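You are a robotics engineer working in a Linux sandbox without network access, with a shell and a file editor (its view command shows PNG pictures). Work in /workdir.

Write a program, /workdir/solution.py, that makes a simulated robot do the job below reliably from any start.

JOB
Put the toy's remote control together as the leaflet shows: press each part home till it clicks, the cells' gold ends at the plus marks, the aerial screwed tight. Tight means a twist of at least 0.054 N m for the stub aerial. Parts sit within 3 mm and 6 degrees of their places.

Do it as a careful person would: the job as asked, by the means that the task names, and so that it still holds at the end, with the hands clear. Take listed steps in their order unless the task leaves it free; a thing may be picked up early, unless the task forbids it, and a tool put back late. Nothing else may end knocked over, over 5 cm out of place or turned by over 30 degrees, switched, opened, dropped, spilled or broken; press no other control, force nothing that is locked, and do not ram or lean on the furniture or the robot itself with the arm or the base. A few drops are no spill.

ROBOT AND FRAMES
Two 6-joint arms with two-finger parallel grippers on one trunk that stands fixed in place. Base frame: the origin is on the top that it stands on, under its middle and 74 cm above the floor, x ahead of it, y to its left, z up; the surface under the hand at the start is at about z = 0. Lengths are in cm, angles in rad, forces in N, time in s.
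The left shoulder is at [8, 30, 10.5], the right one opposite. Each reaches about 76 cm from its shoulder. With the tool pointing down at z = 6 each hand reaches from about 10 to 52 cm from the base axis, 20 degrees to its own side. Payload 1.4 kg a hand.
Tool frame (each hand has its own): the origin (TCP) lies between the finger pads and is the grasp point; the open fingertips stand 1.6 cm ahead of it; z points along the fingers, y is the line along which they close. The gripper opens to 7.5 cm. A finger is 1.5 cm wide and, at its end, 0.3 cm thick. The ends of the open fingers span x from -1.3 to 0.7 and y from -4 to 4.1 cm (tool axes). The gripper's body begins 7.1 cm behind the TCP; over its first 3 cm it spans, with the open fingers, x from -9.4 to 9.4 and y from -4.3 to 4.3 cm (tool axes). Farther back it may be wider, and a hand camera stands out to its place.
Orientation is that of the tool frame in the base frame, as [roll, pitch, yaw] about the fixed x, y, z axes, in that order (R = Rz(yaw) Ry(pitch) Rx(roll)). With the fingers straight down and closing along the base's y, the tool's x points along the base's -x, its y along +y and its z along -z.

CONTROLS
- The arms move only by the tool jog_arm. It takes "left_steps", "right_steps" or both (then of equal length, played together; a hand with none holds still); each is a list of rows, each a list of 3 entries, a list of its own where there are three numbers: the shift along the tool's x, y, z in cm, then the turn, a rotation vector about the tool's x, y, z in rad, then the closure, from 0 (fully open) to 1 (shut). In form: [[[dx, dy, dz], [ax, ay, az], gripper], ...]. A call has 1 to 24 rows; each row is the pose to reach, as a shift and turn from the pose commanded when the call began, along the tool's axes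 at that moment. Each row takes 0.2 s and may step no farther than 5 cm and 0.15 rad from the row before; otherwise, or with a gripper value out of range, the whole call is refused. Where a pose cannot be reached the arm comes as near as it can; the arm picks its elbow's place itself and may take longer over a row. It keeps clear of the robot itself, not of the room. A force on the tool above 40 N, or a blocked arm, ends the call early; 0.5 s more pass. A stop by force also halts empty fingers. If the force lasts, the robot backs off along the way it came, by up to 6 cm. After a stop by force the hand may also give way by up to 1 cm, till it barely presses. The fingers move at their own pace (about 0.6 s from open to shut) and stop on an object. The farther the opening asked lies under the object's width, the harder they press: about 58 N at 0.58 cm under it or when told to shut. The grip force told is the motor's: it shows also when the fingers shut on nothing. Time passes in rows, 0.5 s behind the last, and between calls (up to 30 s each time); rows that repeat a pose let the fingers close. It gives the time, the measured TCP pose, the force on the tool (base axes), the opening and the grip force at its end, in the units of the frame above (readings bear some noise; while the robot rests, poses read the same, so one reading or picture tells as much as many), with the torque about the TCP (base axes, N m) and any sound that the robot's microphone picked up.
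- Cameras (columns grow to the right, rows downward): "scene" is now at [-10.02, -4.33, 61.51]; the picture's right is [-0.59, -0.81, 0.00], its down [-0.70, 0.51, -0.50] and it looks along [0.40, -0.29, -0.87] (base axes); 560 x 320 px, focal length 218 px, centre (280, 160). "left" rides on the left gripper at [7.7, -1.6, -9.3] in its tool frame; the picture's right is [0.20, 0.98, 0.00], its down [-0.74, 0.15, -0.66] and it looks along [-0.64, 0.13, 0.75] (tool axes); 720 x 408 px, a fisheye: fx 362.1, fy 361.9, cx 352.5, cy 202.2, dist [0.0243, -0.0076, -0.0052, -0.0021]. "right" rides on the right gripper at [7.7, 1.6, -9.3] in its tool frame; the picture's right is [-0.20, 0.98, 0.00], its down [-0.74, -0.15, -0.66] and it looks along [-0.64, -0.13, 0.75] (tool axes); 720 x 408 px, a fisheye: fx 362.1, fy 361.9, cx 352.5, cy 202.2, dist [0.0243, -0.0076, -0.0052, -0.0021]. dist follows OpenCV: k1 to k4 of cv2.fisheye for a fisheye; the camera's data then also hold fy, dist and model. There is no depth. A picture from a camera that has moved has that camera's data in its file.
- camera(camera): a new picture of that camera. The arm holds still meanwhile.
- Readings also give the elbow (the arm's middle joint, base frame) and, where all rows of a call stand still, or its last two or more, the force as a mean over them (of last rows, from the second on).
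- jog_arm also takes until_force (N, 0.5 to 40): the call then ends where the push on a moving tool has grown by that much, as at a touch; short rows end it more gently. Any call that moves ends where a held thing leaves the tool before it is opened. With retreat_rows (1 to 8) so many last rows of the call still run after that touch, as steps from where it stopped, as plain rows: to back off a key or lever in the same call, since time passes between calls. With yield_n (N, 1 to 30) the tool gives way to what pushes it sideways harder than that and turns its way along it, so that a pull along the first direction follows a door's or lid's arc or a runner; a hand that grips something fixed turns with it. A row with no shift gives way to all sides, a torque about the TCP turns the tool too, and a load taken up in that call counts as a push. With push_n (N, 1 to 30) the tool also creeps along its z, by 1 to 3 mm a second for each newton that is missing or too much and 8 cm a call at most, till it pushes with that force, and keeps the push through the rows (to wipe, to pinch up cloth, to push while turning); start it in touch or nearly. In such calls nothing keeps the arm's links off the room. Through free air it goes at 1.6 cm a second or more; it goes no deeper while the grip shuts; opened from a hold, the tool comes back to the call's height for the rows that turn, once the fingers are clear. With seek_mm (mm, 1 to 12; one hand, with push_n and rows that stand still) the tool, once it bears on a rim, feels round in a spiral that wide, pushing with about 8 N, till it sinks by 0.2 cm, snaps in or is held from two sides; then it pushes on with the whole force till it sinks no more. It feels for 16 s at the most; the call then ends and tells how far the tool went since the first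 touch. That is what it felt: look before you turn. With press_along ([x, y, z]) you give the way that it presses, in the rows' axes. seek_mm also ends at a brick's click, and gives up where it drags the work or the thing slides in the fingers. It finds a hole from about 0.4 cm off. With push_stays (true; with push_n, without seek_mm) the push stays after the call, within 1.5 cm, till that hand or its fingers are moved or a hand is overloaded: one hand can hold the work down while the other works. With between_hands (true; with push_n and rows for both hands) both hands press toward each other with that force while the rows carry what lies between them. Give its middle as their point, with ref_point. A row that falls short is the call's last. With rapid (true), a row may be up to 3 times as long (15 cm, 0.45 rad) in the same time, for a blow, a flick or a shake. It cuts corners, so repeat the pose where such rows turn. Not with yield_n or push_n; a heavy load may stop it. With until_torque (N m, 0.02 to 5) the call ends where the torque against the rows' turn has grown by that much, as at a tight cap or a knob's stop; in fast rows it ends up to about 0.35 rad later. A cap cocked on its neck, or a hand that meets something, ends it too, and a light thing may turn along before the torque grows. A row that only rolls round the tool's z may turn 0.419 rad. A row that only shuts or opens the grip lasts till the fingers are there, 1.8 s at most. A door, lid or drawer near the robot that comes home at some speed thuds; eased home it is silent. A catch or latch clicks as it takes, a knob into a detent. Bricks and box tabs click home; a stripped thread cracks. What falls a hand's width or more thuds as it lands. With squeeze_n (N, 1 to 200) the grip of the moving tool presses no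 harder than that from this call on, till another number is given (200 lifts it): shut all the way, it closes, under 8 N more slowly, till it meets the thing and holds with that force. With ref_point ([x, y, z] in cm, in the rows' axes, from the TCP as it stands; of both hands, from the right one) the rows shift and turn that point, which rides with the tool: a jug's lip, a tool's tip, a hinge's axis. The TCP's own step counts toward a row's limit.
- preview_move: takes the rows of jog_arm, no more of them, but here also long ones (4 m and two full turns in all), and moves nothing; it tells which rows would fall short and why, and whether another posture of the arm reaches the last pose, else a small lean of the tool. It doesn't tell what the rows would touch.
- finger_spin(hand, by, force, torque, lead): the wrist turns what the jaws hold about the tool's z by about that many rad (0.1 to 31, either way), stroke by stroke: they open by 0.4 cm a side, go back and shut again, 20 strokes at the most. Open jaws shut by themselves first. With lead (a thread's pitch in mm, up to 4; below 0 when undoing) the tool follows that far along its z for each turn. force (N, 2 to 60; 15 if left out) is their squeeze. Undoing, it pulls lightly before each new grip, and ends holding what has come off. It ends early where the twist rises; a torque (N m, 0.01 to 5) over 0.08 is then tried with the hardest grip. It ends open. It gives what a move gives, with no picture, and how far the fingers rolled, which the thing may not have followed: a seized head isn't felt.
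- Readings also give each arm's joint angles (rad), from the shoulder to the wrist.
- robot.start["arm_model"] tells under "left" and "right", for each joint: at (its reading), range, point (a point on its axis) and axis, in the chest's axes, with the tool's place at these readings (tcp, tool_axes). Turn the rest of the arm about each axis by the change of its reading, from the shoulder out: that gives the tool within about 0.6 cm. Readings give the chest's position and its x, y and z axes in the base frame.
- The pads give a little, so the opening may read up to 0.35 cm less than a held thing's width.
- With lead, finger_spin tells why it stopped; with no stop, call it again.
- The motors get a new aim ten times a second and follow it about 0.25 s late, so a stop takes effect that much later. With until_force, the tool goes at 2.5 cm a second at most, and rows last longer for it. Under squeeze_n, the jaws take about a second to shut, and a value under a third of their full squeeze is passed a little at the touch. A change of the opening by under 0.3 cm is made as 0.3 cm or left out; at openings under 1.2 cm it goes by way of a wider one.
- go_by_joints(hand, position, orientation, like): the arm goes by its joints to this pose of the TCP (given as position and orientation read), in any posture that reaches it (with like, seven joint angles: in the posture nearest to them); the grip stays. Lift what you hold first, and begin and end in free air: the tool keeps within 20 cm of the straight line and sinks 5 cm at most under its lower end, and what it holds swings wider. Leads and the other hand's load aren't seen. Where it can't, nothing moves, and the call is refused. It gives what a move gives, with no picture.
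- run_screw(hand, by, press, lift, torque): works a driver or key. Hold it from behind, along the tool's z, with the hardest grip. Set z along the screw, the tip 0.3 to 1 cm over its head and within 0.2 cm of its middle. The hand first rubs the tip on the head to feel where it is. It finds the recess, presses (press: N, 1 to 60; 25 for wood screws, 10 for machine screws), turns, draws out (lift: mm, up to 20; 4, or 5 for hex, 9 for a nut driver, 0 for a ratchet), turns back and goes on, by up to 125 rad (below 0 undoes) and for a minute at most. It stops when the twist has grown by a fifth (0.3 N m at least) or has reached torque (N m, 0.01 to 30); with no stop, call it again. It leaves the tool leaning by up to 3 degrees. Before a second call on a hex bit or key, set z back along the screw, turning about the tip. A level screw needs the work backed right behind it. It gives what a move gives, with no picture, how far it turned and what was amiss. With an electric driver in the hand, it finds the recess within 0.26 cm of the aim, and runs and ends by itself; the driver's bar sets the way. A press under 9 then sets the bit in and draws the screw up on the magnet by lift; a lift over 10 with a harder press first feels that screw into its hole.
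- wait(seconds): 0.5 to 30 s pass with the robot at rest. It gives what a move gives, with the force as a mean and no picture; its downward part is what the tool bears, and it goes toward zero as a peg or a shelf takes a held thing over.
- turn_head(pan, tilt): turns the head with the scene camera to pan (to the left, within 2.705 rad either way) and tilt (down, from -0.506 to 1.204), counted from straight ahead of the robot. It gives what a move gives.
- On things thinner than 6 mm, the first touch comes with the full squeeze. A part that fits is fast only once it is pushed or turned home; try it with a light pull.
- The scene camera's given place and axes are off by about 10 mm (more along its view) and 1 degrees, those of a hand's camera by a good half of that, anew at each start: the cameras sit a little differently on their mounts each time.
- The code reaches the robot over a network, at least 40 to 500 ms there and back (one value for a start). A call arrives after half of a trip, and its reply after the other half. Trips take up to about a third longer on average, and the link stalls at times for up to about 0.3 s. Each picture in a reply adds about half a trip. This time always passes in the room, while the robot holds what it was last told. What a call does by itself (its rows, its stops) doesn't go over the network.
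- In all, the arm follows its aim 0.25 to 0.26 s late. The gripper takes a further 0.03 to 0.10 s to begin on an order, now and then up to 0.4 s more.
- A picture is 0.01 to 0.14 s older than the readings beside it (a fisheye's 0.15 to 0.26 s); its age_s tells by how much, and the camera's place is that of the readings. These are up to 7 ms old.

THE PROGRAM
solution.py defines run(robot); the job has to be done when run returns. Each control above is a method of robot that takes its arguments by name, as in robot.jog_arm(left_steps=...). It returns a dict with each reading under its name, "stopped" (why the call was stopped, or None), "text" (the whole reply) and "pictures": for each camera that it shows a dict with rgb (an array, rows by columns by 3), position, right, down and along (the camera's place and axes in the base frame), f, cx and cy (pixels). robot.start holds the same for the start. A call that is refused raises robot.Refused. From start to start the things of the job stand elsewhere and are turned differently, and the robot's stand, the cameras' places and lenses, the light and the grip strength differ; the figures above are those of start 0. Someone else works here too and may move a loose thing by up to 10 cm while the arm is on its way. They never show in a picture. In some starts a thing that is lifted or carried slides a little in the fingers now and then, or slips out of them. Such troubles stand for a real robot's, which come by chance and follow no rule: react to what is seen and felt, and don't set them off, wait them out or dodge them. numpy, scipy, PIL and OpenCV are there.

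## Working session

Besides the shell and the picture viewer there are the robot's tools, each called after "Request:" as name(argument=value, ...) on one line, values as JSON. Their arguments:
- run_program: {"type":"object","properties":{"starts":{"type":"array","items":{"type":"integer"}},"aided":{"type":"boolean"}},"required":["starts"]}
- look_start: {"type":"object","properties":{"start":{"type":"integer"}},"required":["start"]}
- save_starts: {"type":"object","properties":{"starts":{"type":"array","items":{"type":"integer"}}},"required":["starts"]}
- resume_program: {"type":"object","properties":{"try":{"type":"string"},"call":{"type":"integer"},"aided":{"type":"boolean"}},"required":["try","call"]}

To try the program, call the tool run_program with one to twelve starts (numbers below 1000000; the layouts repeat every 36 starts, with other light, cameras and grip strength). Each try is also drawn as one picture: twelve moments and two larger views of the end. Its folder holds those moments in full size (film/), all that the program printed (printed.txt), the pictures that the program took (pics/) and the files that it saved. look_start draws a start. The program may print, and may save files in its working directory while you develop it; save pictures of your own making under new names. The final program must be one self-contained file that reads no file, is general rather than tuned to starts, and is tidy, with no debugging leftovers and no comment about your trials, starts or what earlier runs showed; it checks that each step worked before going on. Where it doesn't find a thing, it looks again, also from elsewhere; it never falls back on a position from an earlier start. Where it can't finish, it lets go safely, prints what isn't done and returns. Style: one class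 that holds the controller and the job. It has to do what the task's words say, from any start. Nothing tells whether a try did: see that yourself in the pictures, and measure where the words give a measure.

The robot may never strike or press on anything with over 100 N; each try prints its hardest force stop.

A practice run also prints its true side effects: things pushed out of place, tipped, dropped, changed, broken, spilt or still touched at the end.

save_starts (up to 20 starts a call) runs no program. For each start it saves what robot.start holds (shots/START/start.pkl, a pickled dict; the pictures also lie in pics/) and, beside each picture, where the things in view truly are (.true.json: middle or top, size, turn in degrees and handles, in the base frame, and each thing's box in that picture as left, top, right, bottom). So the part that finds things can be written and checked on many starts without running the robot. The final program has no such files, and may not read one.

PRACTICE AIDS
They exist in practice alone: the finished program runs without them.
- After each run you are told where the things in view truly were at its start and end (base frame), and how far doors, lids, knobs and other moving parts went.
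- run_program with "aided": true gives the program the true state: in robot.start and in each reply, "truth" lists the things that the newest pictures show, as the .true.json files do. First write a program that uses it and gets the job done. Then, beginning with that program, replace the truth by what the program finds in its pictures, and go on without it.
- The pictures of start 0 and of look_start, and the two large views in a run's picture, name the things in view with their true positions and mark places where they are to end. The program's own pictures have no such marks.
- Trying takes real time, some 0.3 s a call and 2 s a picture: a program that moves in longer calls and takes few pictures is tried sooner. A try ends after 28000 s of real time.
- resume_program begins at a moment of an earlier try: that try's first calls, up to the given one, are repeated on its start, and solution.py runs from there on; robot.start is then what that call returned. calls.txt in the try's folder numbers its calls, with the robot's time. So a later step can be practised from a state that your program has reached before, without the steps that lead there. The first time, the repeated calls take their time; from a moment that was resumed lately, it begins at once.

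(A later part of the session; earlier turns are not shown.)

```bash
cd /workdir; ls; wc -l src/*.py; cat mk.sh; cat dev/smoke.sh; cat dev/mock.py
```

```text
dev
mk.sh
pics
runs
shots
solution.py
src
src_042
start0
   221 src/a_geom.py
   191 src/b_parts.py
   236 src/c_vision.py
   176 src/d_arm.py
   222 src/e_motion.py
   228 src/f_look.py
   104 src/g_plan.py
   338 src/h_handle.py
   119 src/i_find.py
   222 src/j_job.py
  2057 total
#!/bin/sh
cd /workdir; cat src/[a-y]_*.py dev/devcls.py "$1" > solution.py; shift
[ -n "$1" ] && python -c "import base64,zlib,sys;print('\nSTATE =',[base64.b64encode(zlib.compress(open(f,'rb').read())) for f in sys.argv[1:]])" "$@" >> solution.py
python -c "import ast;ast.parse(open('solution.py').read())"
#!/bin/bash
cd /workdir; export OMP_NUM_THREADS=1
for s in "$@"; do timeout 560 python dev/mock.py $s > /tmp/m$s.txt 2>&1 & done; wait
for s in "$@"; do tail -4 /tmp/m$s.txt | cut -c1-200; grep -h "TROUBLE\|  at \|Error" /tmp/mock/$s/log.txt | cut -c1-150 | head -12; done
# local kinematic stand-in for the robot (no physics): mock.py start [program]
import sys,os,pickle,json,time
import numpy as np
os.makedirs('/tmp/mock',exist_ok=True)
START=int(sys.argv[1]); PROG=sys.argv[2] if len(sys.argv)>2 else '/workdir/solution.py'
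wd=f'/tmp/mock/{START}'; os.system(f'rm -rf {wd}; mkdir -p {wd}'); os.chdir(wd)
exec(compile(open(PROG).read(),PROG,'exec'))
NAMES={'remote control case': 'case', 'parts rest': 'rest', 'circuit board': 'board', 'lever switch': 'lying switch', 'horn button': 'button', 'radio module': 'module','face cover': 'face cover', 'lever knob': 'knob', 'stub aerial': 'aerial', 'battery cell': 'cell', 'battery cover': 'battery cover'}
def layout(s):
    f='/workdir/dev/layouts.json'
    if os.path.exists(f): return json.load(open(f))[s%36]
    seen={}
    for c in ['scene','right','left']:
        for t in json.load(open(f'/workdir/shots/{s}/pics/000_{c}.true.json'))['things']: seen[(t['name'],tuple(t['centre']))]=t
    return list(seen.values())
SEATZ={'board':1.17,'switch':1.33,'button':1.33,'module':1.33,'face cover':1.15,'knob':3.1,'aerial':3.0,'cell':1.36,'battery cover':1.15}
class Mock:
    class Refused(Exception): pass
    def __init__(s,n):
        st=pickle.load(open(f'/workdir/shots/{n}/start.pkl','rb')); s.st=st; s.t=0; s.truth=layout(n); s.n=0
        s.arms={h:arm_of(st['arm_model'][h],np.array(st['chest position'])) for h in HANDS}
        s.T={h:tool_of(st,h) for h in HANDS}; s.open={h:7.5 for h in HANDS}; s.held={h:None for h in HANDS}
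        X,NOM=pickle.load(open('/workdir/dev/fing.pkl','rb'))[1:]
        s.mount={}
        for h in HANDS:
            a=Rec(hand=h); me=Rec(reading=st,opening=lambda a:7.5); Assembler.calibrate_camera(me,a,st['pictures'][h]); s.mount[h]=a.mount; setattr(s,'white'+h,a.white)
        s.obj=[]
        for t in s.truth:
            k=NAMES.get(t['name'])
            if k: s.obj.append(Rec(name=k,full=t['name'],on=None,T=flat(*t['centre'][:2],{'board':1.5,'aerial':.6,'cell':t['centre'][2]}.get(k,0),np.radians(t['yaw']))))
        s.case=[o for o in s.obj if o.name=='case'][0]
        s.start=dict(st,truth=s.truth); s.turned=0
        for k in ('knob','cell','lying switch','button'):
            while sum(o.name==k for o in s.obj)<SMALL.count(k): s.obj.append(Rec(name=k,on=None,T=flat(17,-37+5*len(s.obj)%3,.69*(k=='cell'))))
    def reply(s,**k):
        r=dict(stopped=None,text='t: 0',t=s.t)
        for h in HANDS:
            r.update({h+'_position':s.T[h][:3,3].round(2).tolist(),h+'_orientation':Rotation.from_matrix(s.T[h][:3,:3]).as_euler('xyz').round(3).tolist(),h+'_opening':round(s.open[h],2),h+'_ft_force':[0,0,0],h+'_torque':[0,0,.1*(s.turned>25.5)],h+'_gripper_force':0})
        r.update(k); return r
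    def jog_arm(s,left_steps=None,right_steps=None,**k):
        out={}
        for h,rows in (('left',left_steps),('right',right_steps)):
            if not rows: continue
            if len(rows)>24: raise s.Refused('rows')
            T0=s.T[h]; prev=T0
            for d,a,g in rows:
                T=T0@pose(d,np.array(a,float)); o=offset(prev,T)
                if np.linalg.norm(o[:3])>5 or np.linalg.norm(o[3:])>(0.15 if np.linalg.norm(o[3:5])>1e-3 else 0.419) or not 0<=g<=1: raise s.Refused(f'step {o}')
                if leeway(s.arms[h],backward(s.arms[h],T))<-0.005: out['text']='out of reach'; break
                prev=s.T[h]=T; s.t+=.2
            if s.held[h]: s.held[h][0].T=T@s.held[h][1]; s.follow()
            want=7.5*(1-g)
            if s.held[h] and want>s.open[h]+.05:
                o=s.held[h][0]; s.held[h]=None; s.release(o)
            if not s.held[h]:
                if want<s.open[h]:
                    for o in s.obj:
                        K=KINDS[o.name]; p=carry(inverse(o.T)@T,(0,0,1.4))
                        if o.name!='rest' and (o.on is None or o.name=='aerial') and (p>K.low-.1).all() and (p<K.high+.1).all():
                            w=GRASPS[o.name][0].width
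                            if want<w<s.open[h]+.1: s.held[h]=(o,inverse(T)@o.T); want=w-.1; break
                s.open[h]=want
            if 'bear' in [f.name for f in __import__('traceback').extract_stack()]:
                out['text']='heard: snap'; s.turned+=max(0,wrap(yaw_of(T0)-yaw_of(T))); T=s.T[h]=pose(T0[:3,3],T[:3,:3])
                if s.held[h]: s.held[h][0].T=T@s.held[h][1]
            if k.get('push_n'):
                low=lambda S,T:carry(T,np.vstack([np.vstack([x.low,x.high]) for x in S]))[:,2].min()
                gap=low(finger_solids(s.open[h]),T)-.16; rel=carry(inverse(s.case.T)@T,(0,0,1.6)); over=abs(rel[0])<7.5 and abs(rel[1])<3.1
                if s.held[h]:
                    o=s.held[h][0]; gap=min(gap,low(KINDS[o.name].solids,o.T))
                    if over and o is not s.case: gap=o.T[2,3]-SEATZ.get(o.name,0); out['text']='heard: snap'*(k['push_n']>10)
                elif any(o.name in('board','aerial') and o.on is None and np.linalg.norm(o.T[:2,3]-T[:2,3])<3 for o in s.obj): gap-=1.66 if T[2,3]>3.1 else .6
                elif over and s.open[h]<6: gap=min(gap-2.1,2); out['text']='heard: snap'*(k['push_n']>10)
                T=s.T[h]=shifted(T,-gap*EZ)
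                if s.held[h]: s.held[h][0].T=T@s.held[h][1]; s.follow()
        return s.reply(**out)
    def follow(s):
        for o in s.obj:
            if o.on is not None: o.T=s.case.T@o.on
    def release(s,o):
        rel=inverse(s.case.T)@o.T
        if o.name=='lying switch' and abs(o.T[2,1])>.6: o.name='switch'; o.T=o.T@LYING; rel=inverse(s.case.T)@o.T
        if o is not s.case and abs(rel[0,3])<7.5 and abs(rel[1,3])<3.1: o.on=rel
        else: o.T=flat(*o.T[:2,3],.71*(o.name=='cell'),yaw_of(o.T)); s.follow()
    def wait(s,seconds): return s.reply()
    def turn_head(s,**k): return s.reply()
    def camera(s,camera):
        if camera=='scene': return dict(stopped=None,text='',pictures=s.st['pictures'],truth=[])
        if os.environ.get('BLIND'): return dict(stopped=None,text='',pictures={camera:None},truth=[])
        h=camera; p=dict(s.st['pictures'][h]); lens=lens_of(p); C=s.T[h]@s.mount[h]; V=inverse(C)
        rays=rays_of(lens,pixel_grid(lens).reshape(-1,2))
        sc=[(KINDS[o.name].solids+([block(x+1,CELL_ROW,.5,.5,.26,.27,RED) for x in (2.81,-2.81)] if o.name=='case' else []),V@o.T) for o in s.obj if np.linalg.norm(o.T[:3,3]-C[:3,3])<60]+[(finger_solids(s.open[h]),inverse(s.mount[h]))]
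        d,tag,nr,b=cast(sc,rays); tone=np.array([[t[1:4] for t in TONES if t[0]==k][0] for k in range(9)])[tag]
        L=tone[:,0]+np.where(b>=0,0.35*((nr@C[:3,:3].T)@unit((.3,.2,1))-1),0); g=L-(tone[:,1]+tone[:,2])/3
        rgb=(np.exp(np.c_[g+tone[:,1],g,g+tone[:,2]])*getattr(s,'white'+h)-4).reshape(408,720,3)
        p['rgb']=np.clip(cv2.GaussianBlur(rgb,(0,0),.8)+np.random.randn(408,720,3),0,255).astype(np.uint8)
        return dict(stopped=None,text='',pictures={h:p},truth=[])
robot=Mock(START); t0=time.time(); run(robot); print('mock',START,'done in',round(time.time()-t0),'s; robot time',round(robot.t))
```

```bash
cd /workdir; cat src/a_geom.py src/b_parts.py
```

```text
"""Assembles the toy's remote control with two arms and their cameras.

Lengths are in cm and angles in rad. Poses are 4 x 4 matrices. Every part has a
solid model whose edges are fitted to the hand cameras' pictures; the part in the
fingers is steered to its seat by what one picture shows of both.
"""
from types import SimpleNamespace as Rec

import cv2
import numpy as np
from scipy.ndimage import distance_transform_edt
from scipy.sparse.csgraph import dijkstra
from scipy.spatial import ConvexHull
from scipy.spatial.transform import Rotation

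PI = np.pi
EX, EY, EZ = np.eye(3)
DOWN = np.diag([-1.0, 1.0, -1.0])


# ---------------------------------------------------------------- rigid motions

def unit(v):
    v = np.asarray(v, float)
    return v / (np.linalg.norm(v, axis=-1, keepdims=True) + 1e-12)


def wrap(angle, period=2 * PI):
    return (angle + period / 2) % period - period / 2


def rotation(vector):
    return cv2.Rodrigues(np.asarray(vector, float))[0]


def rotvec(matrix):
    return Rotation.from_matrix(matrix).as_rotvec()


def pose(position=(0, 0, 0), turn=None):
    T = np.eye(4)
    T[:3, 3] = position
    if turn is not None:
        T[:3, :3] = turn if np.ndim(turn) == 2 else rotation(turn)
    return T


def flat(x, y, z=0.0, yaw=0.0):
    return pose((x, y, z), yaw * EZ)


def inverse(T):
    return pose(-T[:3, :3].T @ T[:3, 3], T[:3, :3].T)


def carry(T, points):
    return np.asarray(points, float) @ T[:3, :3].T + T[:3, 3]


def nudge(T, twist):
    """T shifted and turned along its own axes."""
    return T @ pose(twist[:3], twist[3:])


def offset(A, B):
    """The twist that nudges A onto B."""
    D = inverse(A) @ B
    return np.r_[D[:3, 3], rotvec(D[:3, :3])]


def yaw_of(T):
    return np.arctan2(T[1, 0], T[0, 0])


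def shifted(T, shift):
    return pose(shift) @ T


def withdrawn(tools, distance, back=False):
    """Tool poses lifted by that much, or drawn back along the fingers."""
    return tools @ pose(-distance * EZ) if back else shifted(tools, distance * EZ)


def outline(T, half):
    """The corners of a rectangle about T, seen from above."""
    corners = np.array([[1, 1, 0], [-1, 1, 0], [-1, -1, 0], [1, -1, 0]]) * [half[0], half[1], 0]
    return carry(T, corners)[:, :2]


# ---------------------------------------------------------------- solid models

def loft(low, high, tag, curved=False):
    """The convex solid between two polygons that have as many corners."""
    low, high = np.asarray(low, float), np.asarray(high, float)
    corners = np.vstack([low, high])
    centre = corners.mean(0)
    low_next, high_next = np.roll(low, -1, 0), np.roll(high, -1, 0)
    caps = [np.cross(ring, np.roll(ring, -1, 0)).sum(0) for ring in (low, high)]
    normals = unit(np.vstack([np.cross(high_next - low, high - low_next)] + caps))
    anchors = np.vstack([(low + high + low_next + high_next) / 4, low.mean(0), high.mean(0)])
    normals *= np.sign(((anchors - centre) * normals).sum(1))[:, None]
    return Rec(low=low, high=high, low_next=low_next, high_next=high_next, tag=tag, curved=curved,
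               normals=normals, reach=(normals * anchors).sum(1), centre=centre,
               radius=np.linalg.norm(corners - centre, axis=1).max())


def prism(polygon, z0, z1, tag):
    return loft([(x, y, z0) for x, y in polygon], [(x, y, z1) for x, y in polygon], tag)


def block(x, y, length, width, z0, z1, tag):
    return prism(outline(flat(x, y), (length / 2, width / 2)), z0, z1, tag)


def rod(x, y, radius, z0, z1, tag, top=None):
    count = 32 if radius > 0.4 else 14
    angles = np.arange(count) * 2 * PI / count
    ring = np.c_[np.cos(angles), np.sin(angles), np.zeros(count)] * (1 + (PI / count) ** 2 / 3)
    return loft(ring * radius + (x, y, z0), ring * (top or radius) + (x, y, z1), tag, True)


def moved(T, solids):
    return [loft(carry(T, s.low), carry(T, s.high), s.tag, s.curved) for s in solids]


def cast(scene, rays):
    """Depth, surface tag, normal and body number at the first hit of each camera ray."""
    depth = np.full(len(rays), np.inf)
    tags = np.full(len(rays), TABLE)
    normals = np.zeros((len(rays), 3))
    bodies = np.full(len(rays), -1)
    for number, (solids, T) in enumerate(scene):
        eye = inverse(T)[:3, 3]
        local = rays @ T[:3, :3]
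        for s in solids:
            towards = s.centre - eye
            near = np.flatnonzero(local @ towards > np.sqrt(max(towards @ towards - s.radius ** 2, 0)))
            if not len(near):
                continue
            slope = local[near] @ s.normals.T
            t = (s.reach - s.normals @ eye) / np.where(slope == 0, 1e-12, slope)
            entering = np.where(slope < 0, t, -np.inf)
            t_in = entering.max(1)
            hit = (t_in < np.where(slope >= 0, t, np.inf).min(1)) & (t_in > 0) & (t_in < depth[near] - 1e-4)
            near = near[hit]
            depth[near], tags[near], bodies[near] = t_in[hit], s.tag, number
            normals[near] = s.normals[entering[hit].argmax(1)] @ T[:3, :3].T
    return depth, tags, normals, bodies


def edge_points(solids, eye, spacing):
    """Points, with their directions, on the edges of the solids that face the eye."""
    starts, ends = [], []
    for s in solids:
        front = s.normals @ eye > s.reach
        side, before = front[:-2], np.roll(front[:-2], 1)
        upright = side ^ before if s.curved else side | before
        for a, b, keep in ((s.low, s.low_next, side | front[-2]), (s.high, s.high_next, side | front[-1]),
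                           (s.low, s.high, upright)):
            starts.append(a[keep])
            ends.append(b[keep])
    starts, spans = np.vstack(starts), np.vstack(ends) - np.vstack(starts)
    lengths = np.linalg.norm(spans, axis=1)
    total = np.r_[0, np.cumsum(lengths)]
    along = np.arange(spacing / 2, total[-1], spacing)
    edge = np.searchsorted(total, along, side="right") - 1
    share = (along - total[edge]) / lengths[edge]
    return starts[edge] + share[:, None] * spans[edge], unit(spans[edge])


# ---------------------------------------------------------------- cameras

def project(lens, points):
    """Pixels of points given in the camera's frame."""
    radius = np.hypot(points[..., 0], points[..., 1]) + 1e-12
    if lens.dist is None:
        scale = 1 / np.maximum(points[..., 2], 1e-3)
    else:
        angle = np.arctan2(radius, points[..., 2])
        scale = angle * np.polyval(np.r_[lens.dist[::-1], 1], np.minimum(angle, 1.25) ** 2) / radius
    return points[..., :2] * scale[..., None] * lens.focal + lens.centre


def rays_of(lens, pixels):
    xy = (np.asarray(pixels, float) - lens.centre) / lens.focal
    if lens.dist is None:
        return unit(np.concatenate([xy, np.ones_like(xy[..., :1])], -1))
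    radius = np.linalg.norm(xy, axis=-1, keepdims=True)
    angle = radius
    for _ in range(6):
        angle = radius / np.polyval(np.r_[lens.dist[::-1], 1], np.minimum(angle, 1.25) ** 2)
    return np.concatenate([unit(xy) * np.sin(angle), np.cos(angle)], -1)


def on_plane(lens, camera, pixels, height=0.0):
    """Where the rays through the pixels meet a level plane."""
    rays = rays_of(lens, pixels) @ camera[:3, :3].T
    return camera[:3, 3] + rays * ((height - camera[2, 3]) / np.minimum(rays[..., 2:], -1e-3))


def in_frame(lens, pixels, margin=2):
    return ((pixels >= margin) & (pixels <= lens.size - 1 - margin)).all(-1)


def lens_of(picture):
    dist = np.array(picture["dist"], float) if picture.get("dist") is not None else None
    return Rec(focal=np.array([picture["f"], picture.get("fy") or picture["f"]], float), dist=dist,
               centre=np.array([picture["cx"], picture["cy"]], float), size=np.array(picture["rgb"].shape[1::-1]))


def camera_of(picture):
    axes = np.array([picture["right"], picture["down"], picture["along"]], float).T
    return pose(picture["position"], Rotation.from_matrix(axes).as_matrix())


def sample(image, pixels):
    pixels = np.asarray(pixels, np.float32)
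    grid = pixels.reshape(-1, pixels.shape[-2], 2)
    found = cv2.remap(image, grid, None, cv2.INTER_LINEAR, borderMode=cv2.BORDER_REPLICATE)
    return found.reshape(pixels.shape[:-1] + image.shape[2:])



# ---------------------------------------------------------------- the parts

TABLE, NAVY, PALE, DARK, RED, ORANGE, SKY, GREEN, GOLD, STEEL = range(10)

# Each colour against the table's: brightness, red over green, blue over green (as logs), spread of the hue.
TONES = [(TABLE, 0.05, 0.0, 0.0, 0.05), (TABLE, -0.3, 0.0, 0.0, 0.05), (TABLE, -0.65, -0.03, -0.02, 0.05),
         (NAVY, -0.6, 0.1, 0.54, 0.1), (NAVY, -1.0, -0.02, 0.48, 0.11), (NAVY, -1.55, -0.03, 0.62, 0.15),
         (PALE, 0.4, 0.33, 0.12, 0.07), (PALE, 0.0, 0.29, 0.1, 0.07), (PALE, -0.3, 0.26, 0.08, 0.06),
         (DARK, -0.85, 0.3, 0.13, 0.08), (DARK, -1.3, 0.17, 0.07, 0.1), (DARK, -1.9, 0.3, 0.0, 0.16),
         (RED, -0.55, 1.45, 0.0, 0.2), (RED, -0.9, 1.2, 0.02, 0.18),
         (ORANGE, -0.2, 0.96, -0.59, 0.15), (ORANGE, -0.8, 0.79, -0.46, 0.15), (ORANGE, -1.3, 0.8, -0.4, 0.15),
         (SKY, -0.13, -0.45, 0.49, 0.14), (SKY, -0.7, -0.6, 0.42, 0.14),
         (GREEN, -0.62, -0.6, -0.33, 0.1), (GREEN, -1.1, -0.62, -0.32, 0.1),
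         (GREEN, -0.62, -0.27, -0.17, 0.07), (GREEN, -1.0, -0.33, -0.2, 0.07),
         (GOLD, -0.25, 0.47, -0.9, 0.2), (GOLD, -0.7, 0.25, -0.8, 0.2), (GOLD, 0.2, 0.45, -0.5, 0.12)]

BOARD_ROW, CELL_ROW, STUD = 1.15, -1.905, 6.86
RIM, CELL_RADIUS, REST_TOP = 1.15, 0.69, 0.6
TIP, TIP_X, GIVE = 1.6, 0.16, 0.027
LYING = pose((0, 1.35, 1.0), PI / 2 * EX)


def disc(x, y, radius, z, tag=DARK):
    return rod(x, y, radius, z, z + 0.005, tag)


def case_solids():
    solids = [block(0, 0, 14.9, 6.1, 0, 0.25, NAVY), block(0, -0.74, 14, 0.24, 0, RIM, NAVY),
              rod(0, BOARD_ROW, 0.29, 0.25, 1.17, NAVY), rod(STUD, BOARD_ROW, 0.19, RIM, 3.38, PALE),
              rod(-STUD, BOARD_ROW, 0.2, RIM, 1.62, NAVY)]
    for side in (1, -1):
        solids += [block(side * 6.865, 0, 1.27, 6.2, 0, RIM, NAVY), block(0, side * 2.982, 12.46, 0.236, 0, RIM, NAVY),
                   rod(side * 5.62, BOARD_ROW, 0.4, 0.25, 1.17, NAVY), rod(side * 5.62, BOARD_ROW, 0.18, 1.17, 1.7, NAVY),
                   rod(side * STUD, CELL_ROW, 0.2, RIM, 1.62, NAVY),
                   block(side * 2.81, CELL_ROW, 3.04, 1.24, 0.25, 0.26, PALE)]
        for x in (1.0, 4.62):
            solids.append(block(side * x, CELL_ROW, 0.42, 2.0, 0.25, 0.63, NAVY))
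            solids += [block(side * x, CELL_ROW + y, 0.42, 0.25, 0.25, RIM, NAVY) for y in (0.875, -0.875)]
    for x in (-5.61, 0, 5.61):
        tab = block(x, CELL_ROW, 0.54, 1.0, 0.25, 1.58, NAVY)
        solids += [tab, loft(tab.high, block(x, CELL_ROW, 0.08, 1.0, 0, 1.74, PALE).high, PALE)]
    return solids


def board_solids():
    """The sides of the can and of the pins mirror the board, so only their tops show pale."""
    solids = [block(0, 0, 12.2, 2.9, 0, 0.16, GREEN), block(1.9, 0, 1.62, 1.79, 0.16, 1.07, GREEN),
              block(1.9, 0, 1.62, 1.79, 1.07, 1.08, PALE), rod(0, 0, 0.2, 0.16, 0.63, DARK)]
    for side in (1, -1):
        pins = [(-1.9, side * 0.7)] + [(side * 4.1 + x, y) for x in (0.5, -0.5) for y in (0.5, -0.5)]
        solids += [disc(side * 5.6, 0, 0.19, 0.16)] + [disc(x, y, 0.125, 0.7, PALE) for x, y in pins]
    return solids


def switch_solids(upper_face):
    """Bare metal looks pale or dark as the light falls; only a face that is turned up is always pale."""
    return [upper_face, block(0, 0, 2, 2, 0, 0.9, STEEL), rod(0, 0, 0.51, 0.9, 1.21, DARK, 0.23),
            rod(0, 0, 0.2, 1.21, 2.66, STEEL)]


def face_solids():
    solids = [block(0, 0, 15, 3.8, 0, 1.44, ORANGE), disc(6.83, 0, 0.27, 1.44)]
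    solids += [disc(x, 0, 0.62, 1.44) for x in (-4.1, 0, 4.1)]
    for side in (1, -1):
        arrow = side * np.array([(1.51, 0), (1.02, 0.26), (1.02, -0.26)])
        solids += [prism(arrow + (4.1, 0), 1.44, 1.445, DARK), prism(arrow[:, ::-1] - (4.1, 0), 1.44, 1.445, DARK)]
    return solids


def aerial_solids():
    return [rod(0, 0, 0.666, 0, 1.34, DARK), rod(0, 0, 0.666, 1.34, 1.89, DARK, 0.35), rod(0, 0, 0.317, 1.89, 6.48, DARK, 0.228),
            rod(0, 0, 0.224, 6.48, 6.58, RED, 0.324), rod(0, 0, 0.324, 6.58, 6.95, RED), rod(0, 0, 0.324, 6.95, 7.2, RED, 0.18)]


def cell_solids():
    return moved(pose(turn=PI / 2 * EY), [rod(0, 0, 0.68, -2.5, 0.86, GREEN), rod(0, 0, 0.695, 0.86, 2.5, GOLD)])


def finger_solids(opening):
    """Both fingers in the tool's frame; each ring is z, the far x, the inner y and the outer y."""
    rings = [(1.44, -0.4, -0.02, 0.275), (-1.21, -2.87, 0.08, 0.74), (-6.16, -6.7, 0.39, 2.8)]
    solids = []
    for side in (1, -1):
        loops = [[(x, side * (opening / 2 + y), z) for x, y in ((0.72, inner), (0.72, outer), (far, outer), (far, inner))]
                 for z, far, inner, outer in rings]
        solids += [loft(a, b, DARK) for a, b in zip(loops, loops[1:])]
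    return solids


def kind(solids, colours, period=2 * PI, stand=0.0):
    """A kind of part; period is the turn about its z after which it looks the same (0: any), stand its z on the table."""
    corners = np.vstack([np.vstack([s.low, s.high]) for s in solids])
    low, high = corners.min(0), corners.max(0)
    return Rec(solids=solids, colours=colours, period=period, stand=stand, low=low, high=high, middle=(low + high) / 2,
               lift=max(4.5, high[2] + 1))


KINDS = {
    "case": kind(case_solids(), [NAVY, ORANGE]),
    "rest": kind([block(0, 0, 16, 12.4, REST_TOP - 0.02, REST_TOP, PALE)], [PALE], PI),
    "board": kind(board_solids(), [GREEN]),
    "switch": kind(switch_solids(block(0, 0, 2, 2, 0.9, 0.902, PALE)), [PALE], PI / 2),
    "lying switch": kind(moved(LYING, switch_solids(block(0, 1.001, 2, 0.002, 0, 0.9, PALE))), [PALE]),
    "button": kind([rod(0, 0, 0.815, 0, 0.54, RED), rod(0, 0, 0.58, 0.54, 1.58, RED),
                    rod(0, 0, 0.58, 1.58, 1.8, RED, 0.46)], [RED], 0),
    "module": kind([block(0, 0, 1.3, 2.6, 0, 0.87, SKY)], [SKY], PI),
    "face cover": kind(face_solids(), [ORANGE]),
    "knob": kind([rod(0, 0, 0.75, 0, 0.97, DARK), rod(0, 0, 0.75, 0.97, 1.17, STEEL, 0.61)], [DARK], 0),
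    "aerial": kind(aerial_solids(), [DARK], 0),
    "cell": kind(cell_solids(), [GREEN, GOLD], stand=CELL_RADIUS),
    "battery cover": kind([block(0, 0, 15, 2.35, 0, 1.19, NAVY)], [NAVY], PI),
}
KINDS["case"].high[2] = 1.75
SURE = 1.05
LARGE = ["case", "rest", "face cover", "battery cover"]
SMALL = ["board", "aerial", "module", "button"] + 2 * ["cell", "lying switch", "knob"]


def new_thing(name):
    """A thing with its pose in the base frame, in_tool while a hand holds it and seated once it is put in the case.

    It is fast when it is known to sit home. Sightings of one group show it lying at one and the same spot, and
    trust rates the best of these.
    """
    return Rec(name=name, kind=KINDS[name], pose=None, trust=0.0, group=None, holder=None, in_tool=None, anchor=None,
               place=None, seated=None, fast=False)


def grasp(x, tip, yaw, pitch=0.0):
    """The tool in a part's frame, with its fingertips at that x and height; at yaw 0 it closes along the part's y."""
    turn = rotation(yaw * EZ) @ rotation(pitch * EY) @ DOWN
    return pose((x, 0, tip + 0.45 * abs(np.sin(pitch))), turn) @ pose((-0.05, 0, -TIP))


def grasps(width, spots, tip, yaws=(0, PI), pitches=(0, -0.2, 0.2, -0.4, 0.4, -0.6, 0.6), ground=0.0, spare=1.6):
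    """Ways to hold a part; spots are x and cost, ground is the height of what lies under the open fingertips."""
    return [Rec(tool=grasp(x, tip, yaw, pitch), width=width, cost=cost + 3 * abs(pitch), ground=ground, spare=spare, feels=True)
            for x, cost in spots for yaw in yaws for pitch in pitches]


def slanted(hold, slant, opening):
    """A hold leant sideways, so that one fingertip stands that much higher than the other."""
    tips = pose(carry(hold.tool, (0.05, 0, TIP)))
    lift = max(0, hold.ground + 0.05 + 0.6 * abs(slant) - tips[2, 3])
    return shifted(tips @ pose(turn=slant / opening * np.cross(EZ, hold.tool[:3, 1])) @ inverse(tips) @ hold.tool, lift * EZ)


ROUND = np.arange(12) * PI / 6
GRASPS = {
    "case": grasps(6.2, [(0, 0), (2.5, 0.5), (-2.5, 0.5)], 0.3),
    "board": grasps(1.79, [(1.9, 0)], 0.4, ground=0.16, spare=0.75),
    "switch": grasps(2.0, [(0, 0)], 0.28, ROUND[::3]),
    "lying switch": [Rec(tool=flat(0, 0.85, 0, -PI / 2) @ grasp(0, 0.4, yaw, lean * np.cos(yaw)), width=2.0,
                         cost=abs(lean - 0.6) / 2, ground=0.0, spare=1.6, feels=False)
                     for yaw in (0, PI) for lean in (0.6, 0.5, 0.4, 0.2, 0, -0.2, -0.4, -0.6)],
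    "button": grasps(1.16, [(0, 0)], 0.9, ROUND),
    "module": grasps(2.6, [(0, 0)], 0.28),
    "face cover": grasps(3.8, [(0, 0)], 0.7),
    "knob": grasps(1.5, [(0, 0)], 0.3, ROUND),
    "aerial": grasps(1.36, [(0, 0)], 0.5, ROUND, (0,)),
    "cell": grasps(1.38, [(0, 0)], -0.2, ground=-CELL_RADIUS),
    "battery cover": grasps(2.35, [(-3, 0)], 0.8, (0,)) + grasps(2.35, [(3, 0)], 0.8, (PI,)),
}


PUSHES = (8, 12, 17, 22, 27, 31)
GRIP, THREAD, TIGHT = 55, 8 * PI, 0.054


def place(name, x, y, z, rim, entered, spot=None, gap=0.0, pushes=PUSHES, free=False, tilt=0.0):
    """A part's place in the case.

    Beside its pins it comes to rest rim above it; below entered it is on them. It takes the pushes while it is held.
    Once it is let go, fingertips that are gap apart press it at spot. Unless it is free, the fingers close across the
    case, leaning by tilt.
    """
    return Rec(name=name, pose=flat(x, y, z), rim=rim, entered=entered, pushes=pushes, free=free, tilt=tilt, gap=gap,
               spot=None if spot is None else np.add((x, y, z), spot))


PLACES = [place("board", 0, BOARD_ROW, 1.2, 0.57, 0.35, (1.9, 0, 1.08)),
          *[place("switch", x, BOARD_ROW, 1.36, 0.54, 0.33, (0, 0, 0.9), 1.3) for x in (4.1, -4.1)],
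          place("button", 0, BOARD_ROW, 1.36, 0.5, 0.25, pushes=(8,)),
          place("module", -1.9, BOARD_ROW, 1.36, 0.54, 0.33, (0, 0, 0.87), 1.3),
          place("face cover", 0, 1.18, 1.2, 2.2, 0.35, (-1.7, 0, 1.44), 1.3),
          *[place("knob", x, BOARD_ROW, 3.26, 0.8, 0.45, (0, 0, 1.17), free=True) for x in (4.1, -4.1)],
          place("aerial", STUD, BOARD_ROW, 3.0, 0.4, 0.2, pushes=(8,), free=True),
          *[place("cell", x, CELL_ROW, 1.36, 1.0, 0.78, (0, 0, 0.6), 0.7, (), tilt=0.15) for x in (2.81, -2.81)],
          place("battery cover", 0, -1.92, 1.2, 0.7, None, (0, 0, 1.19), pushes=())]
```

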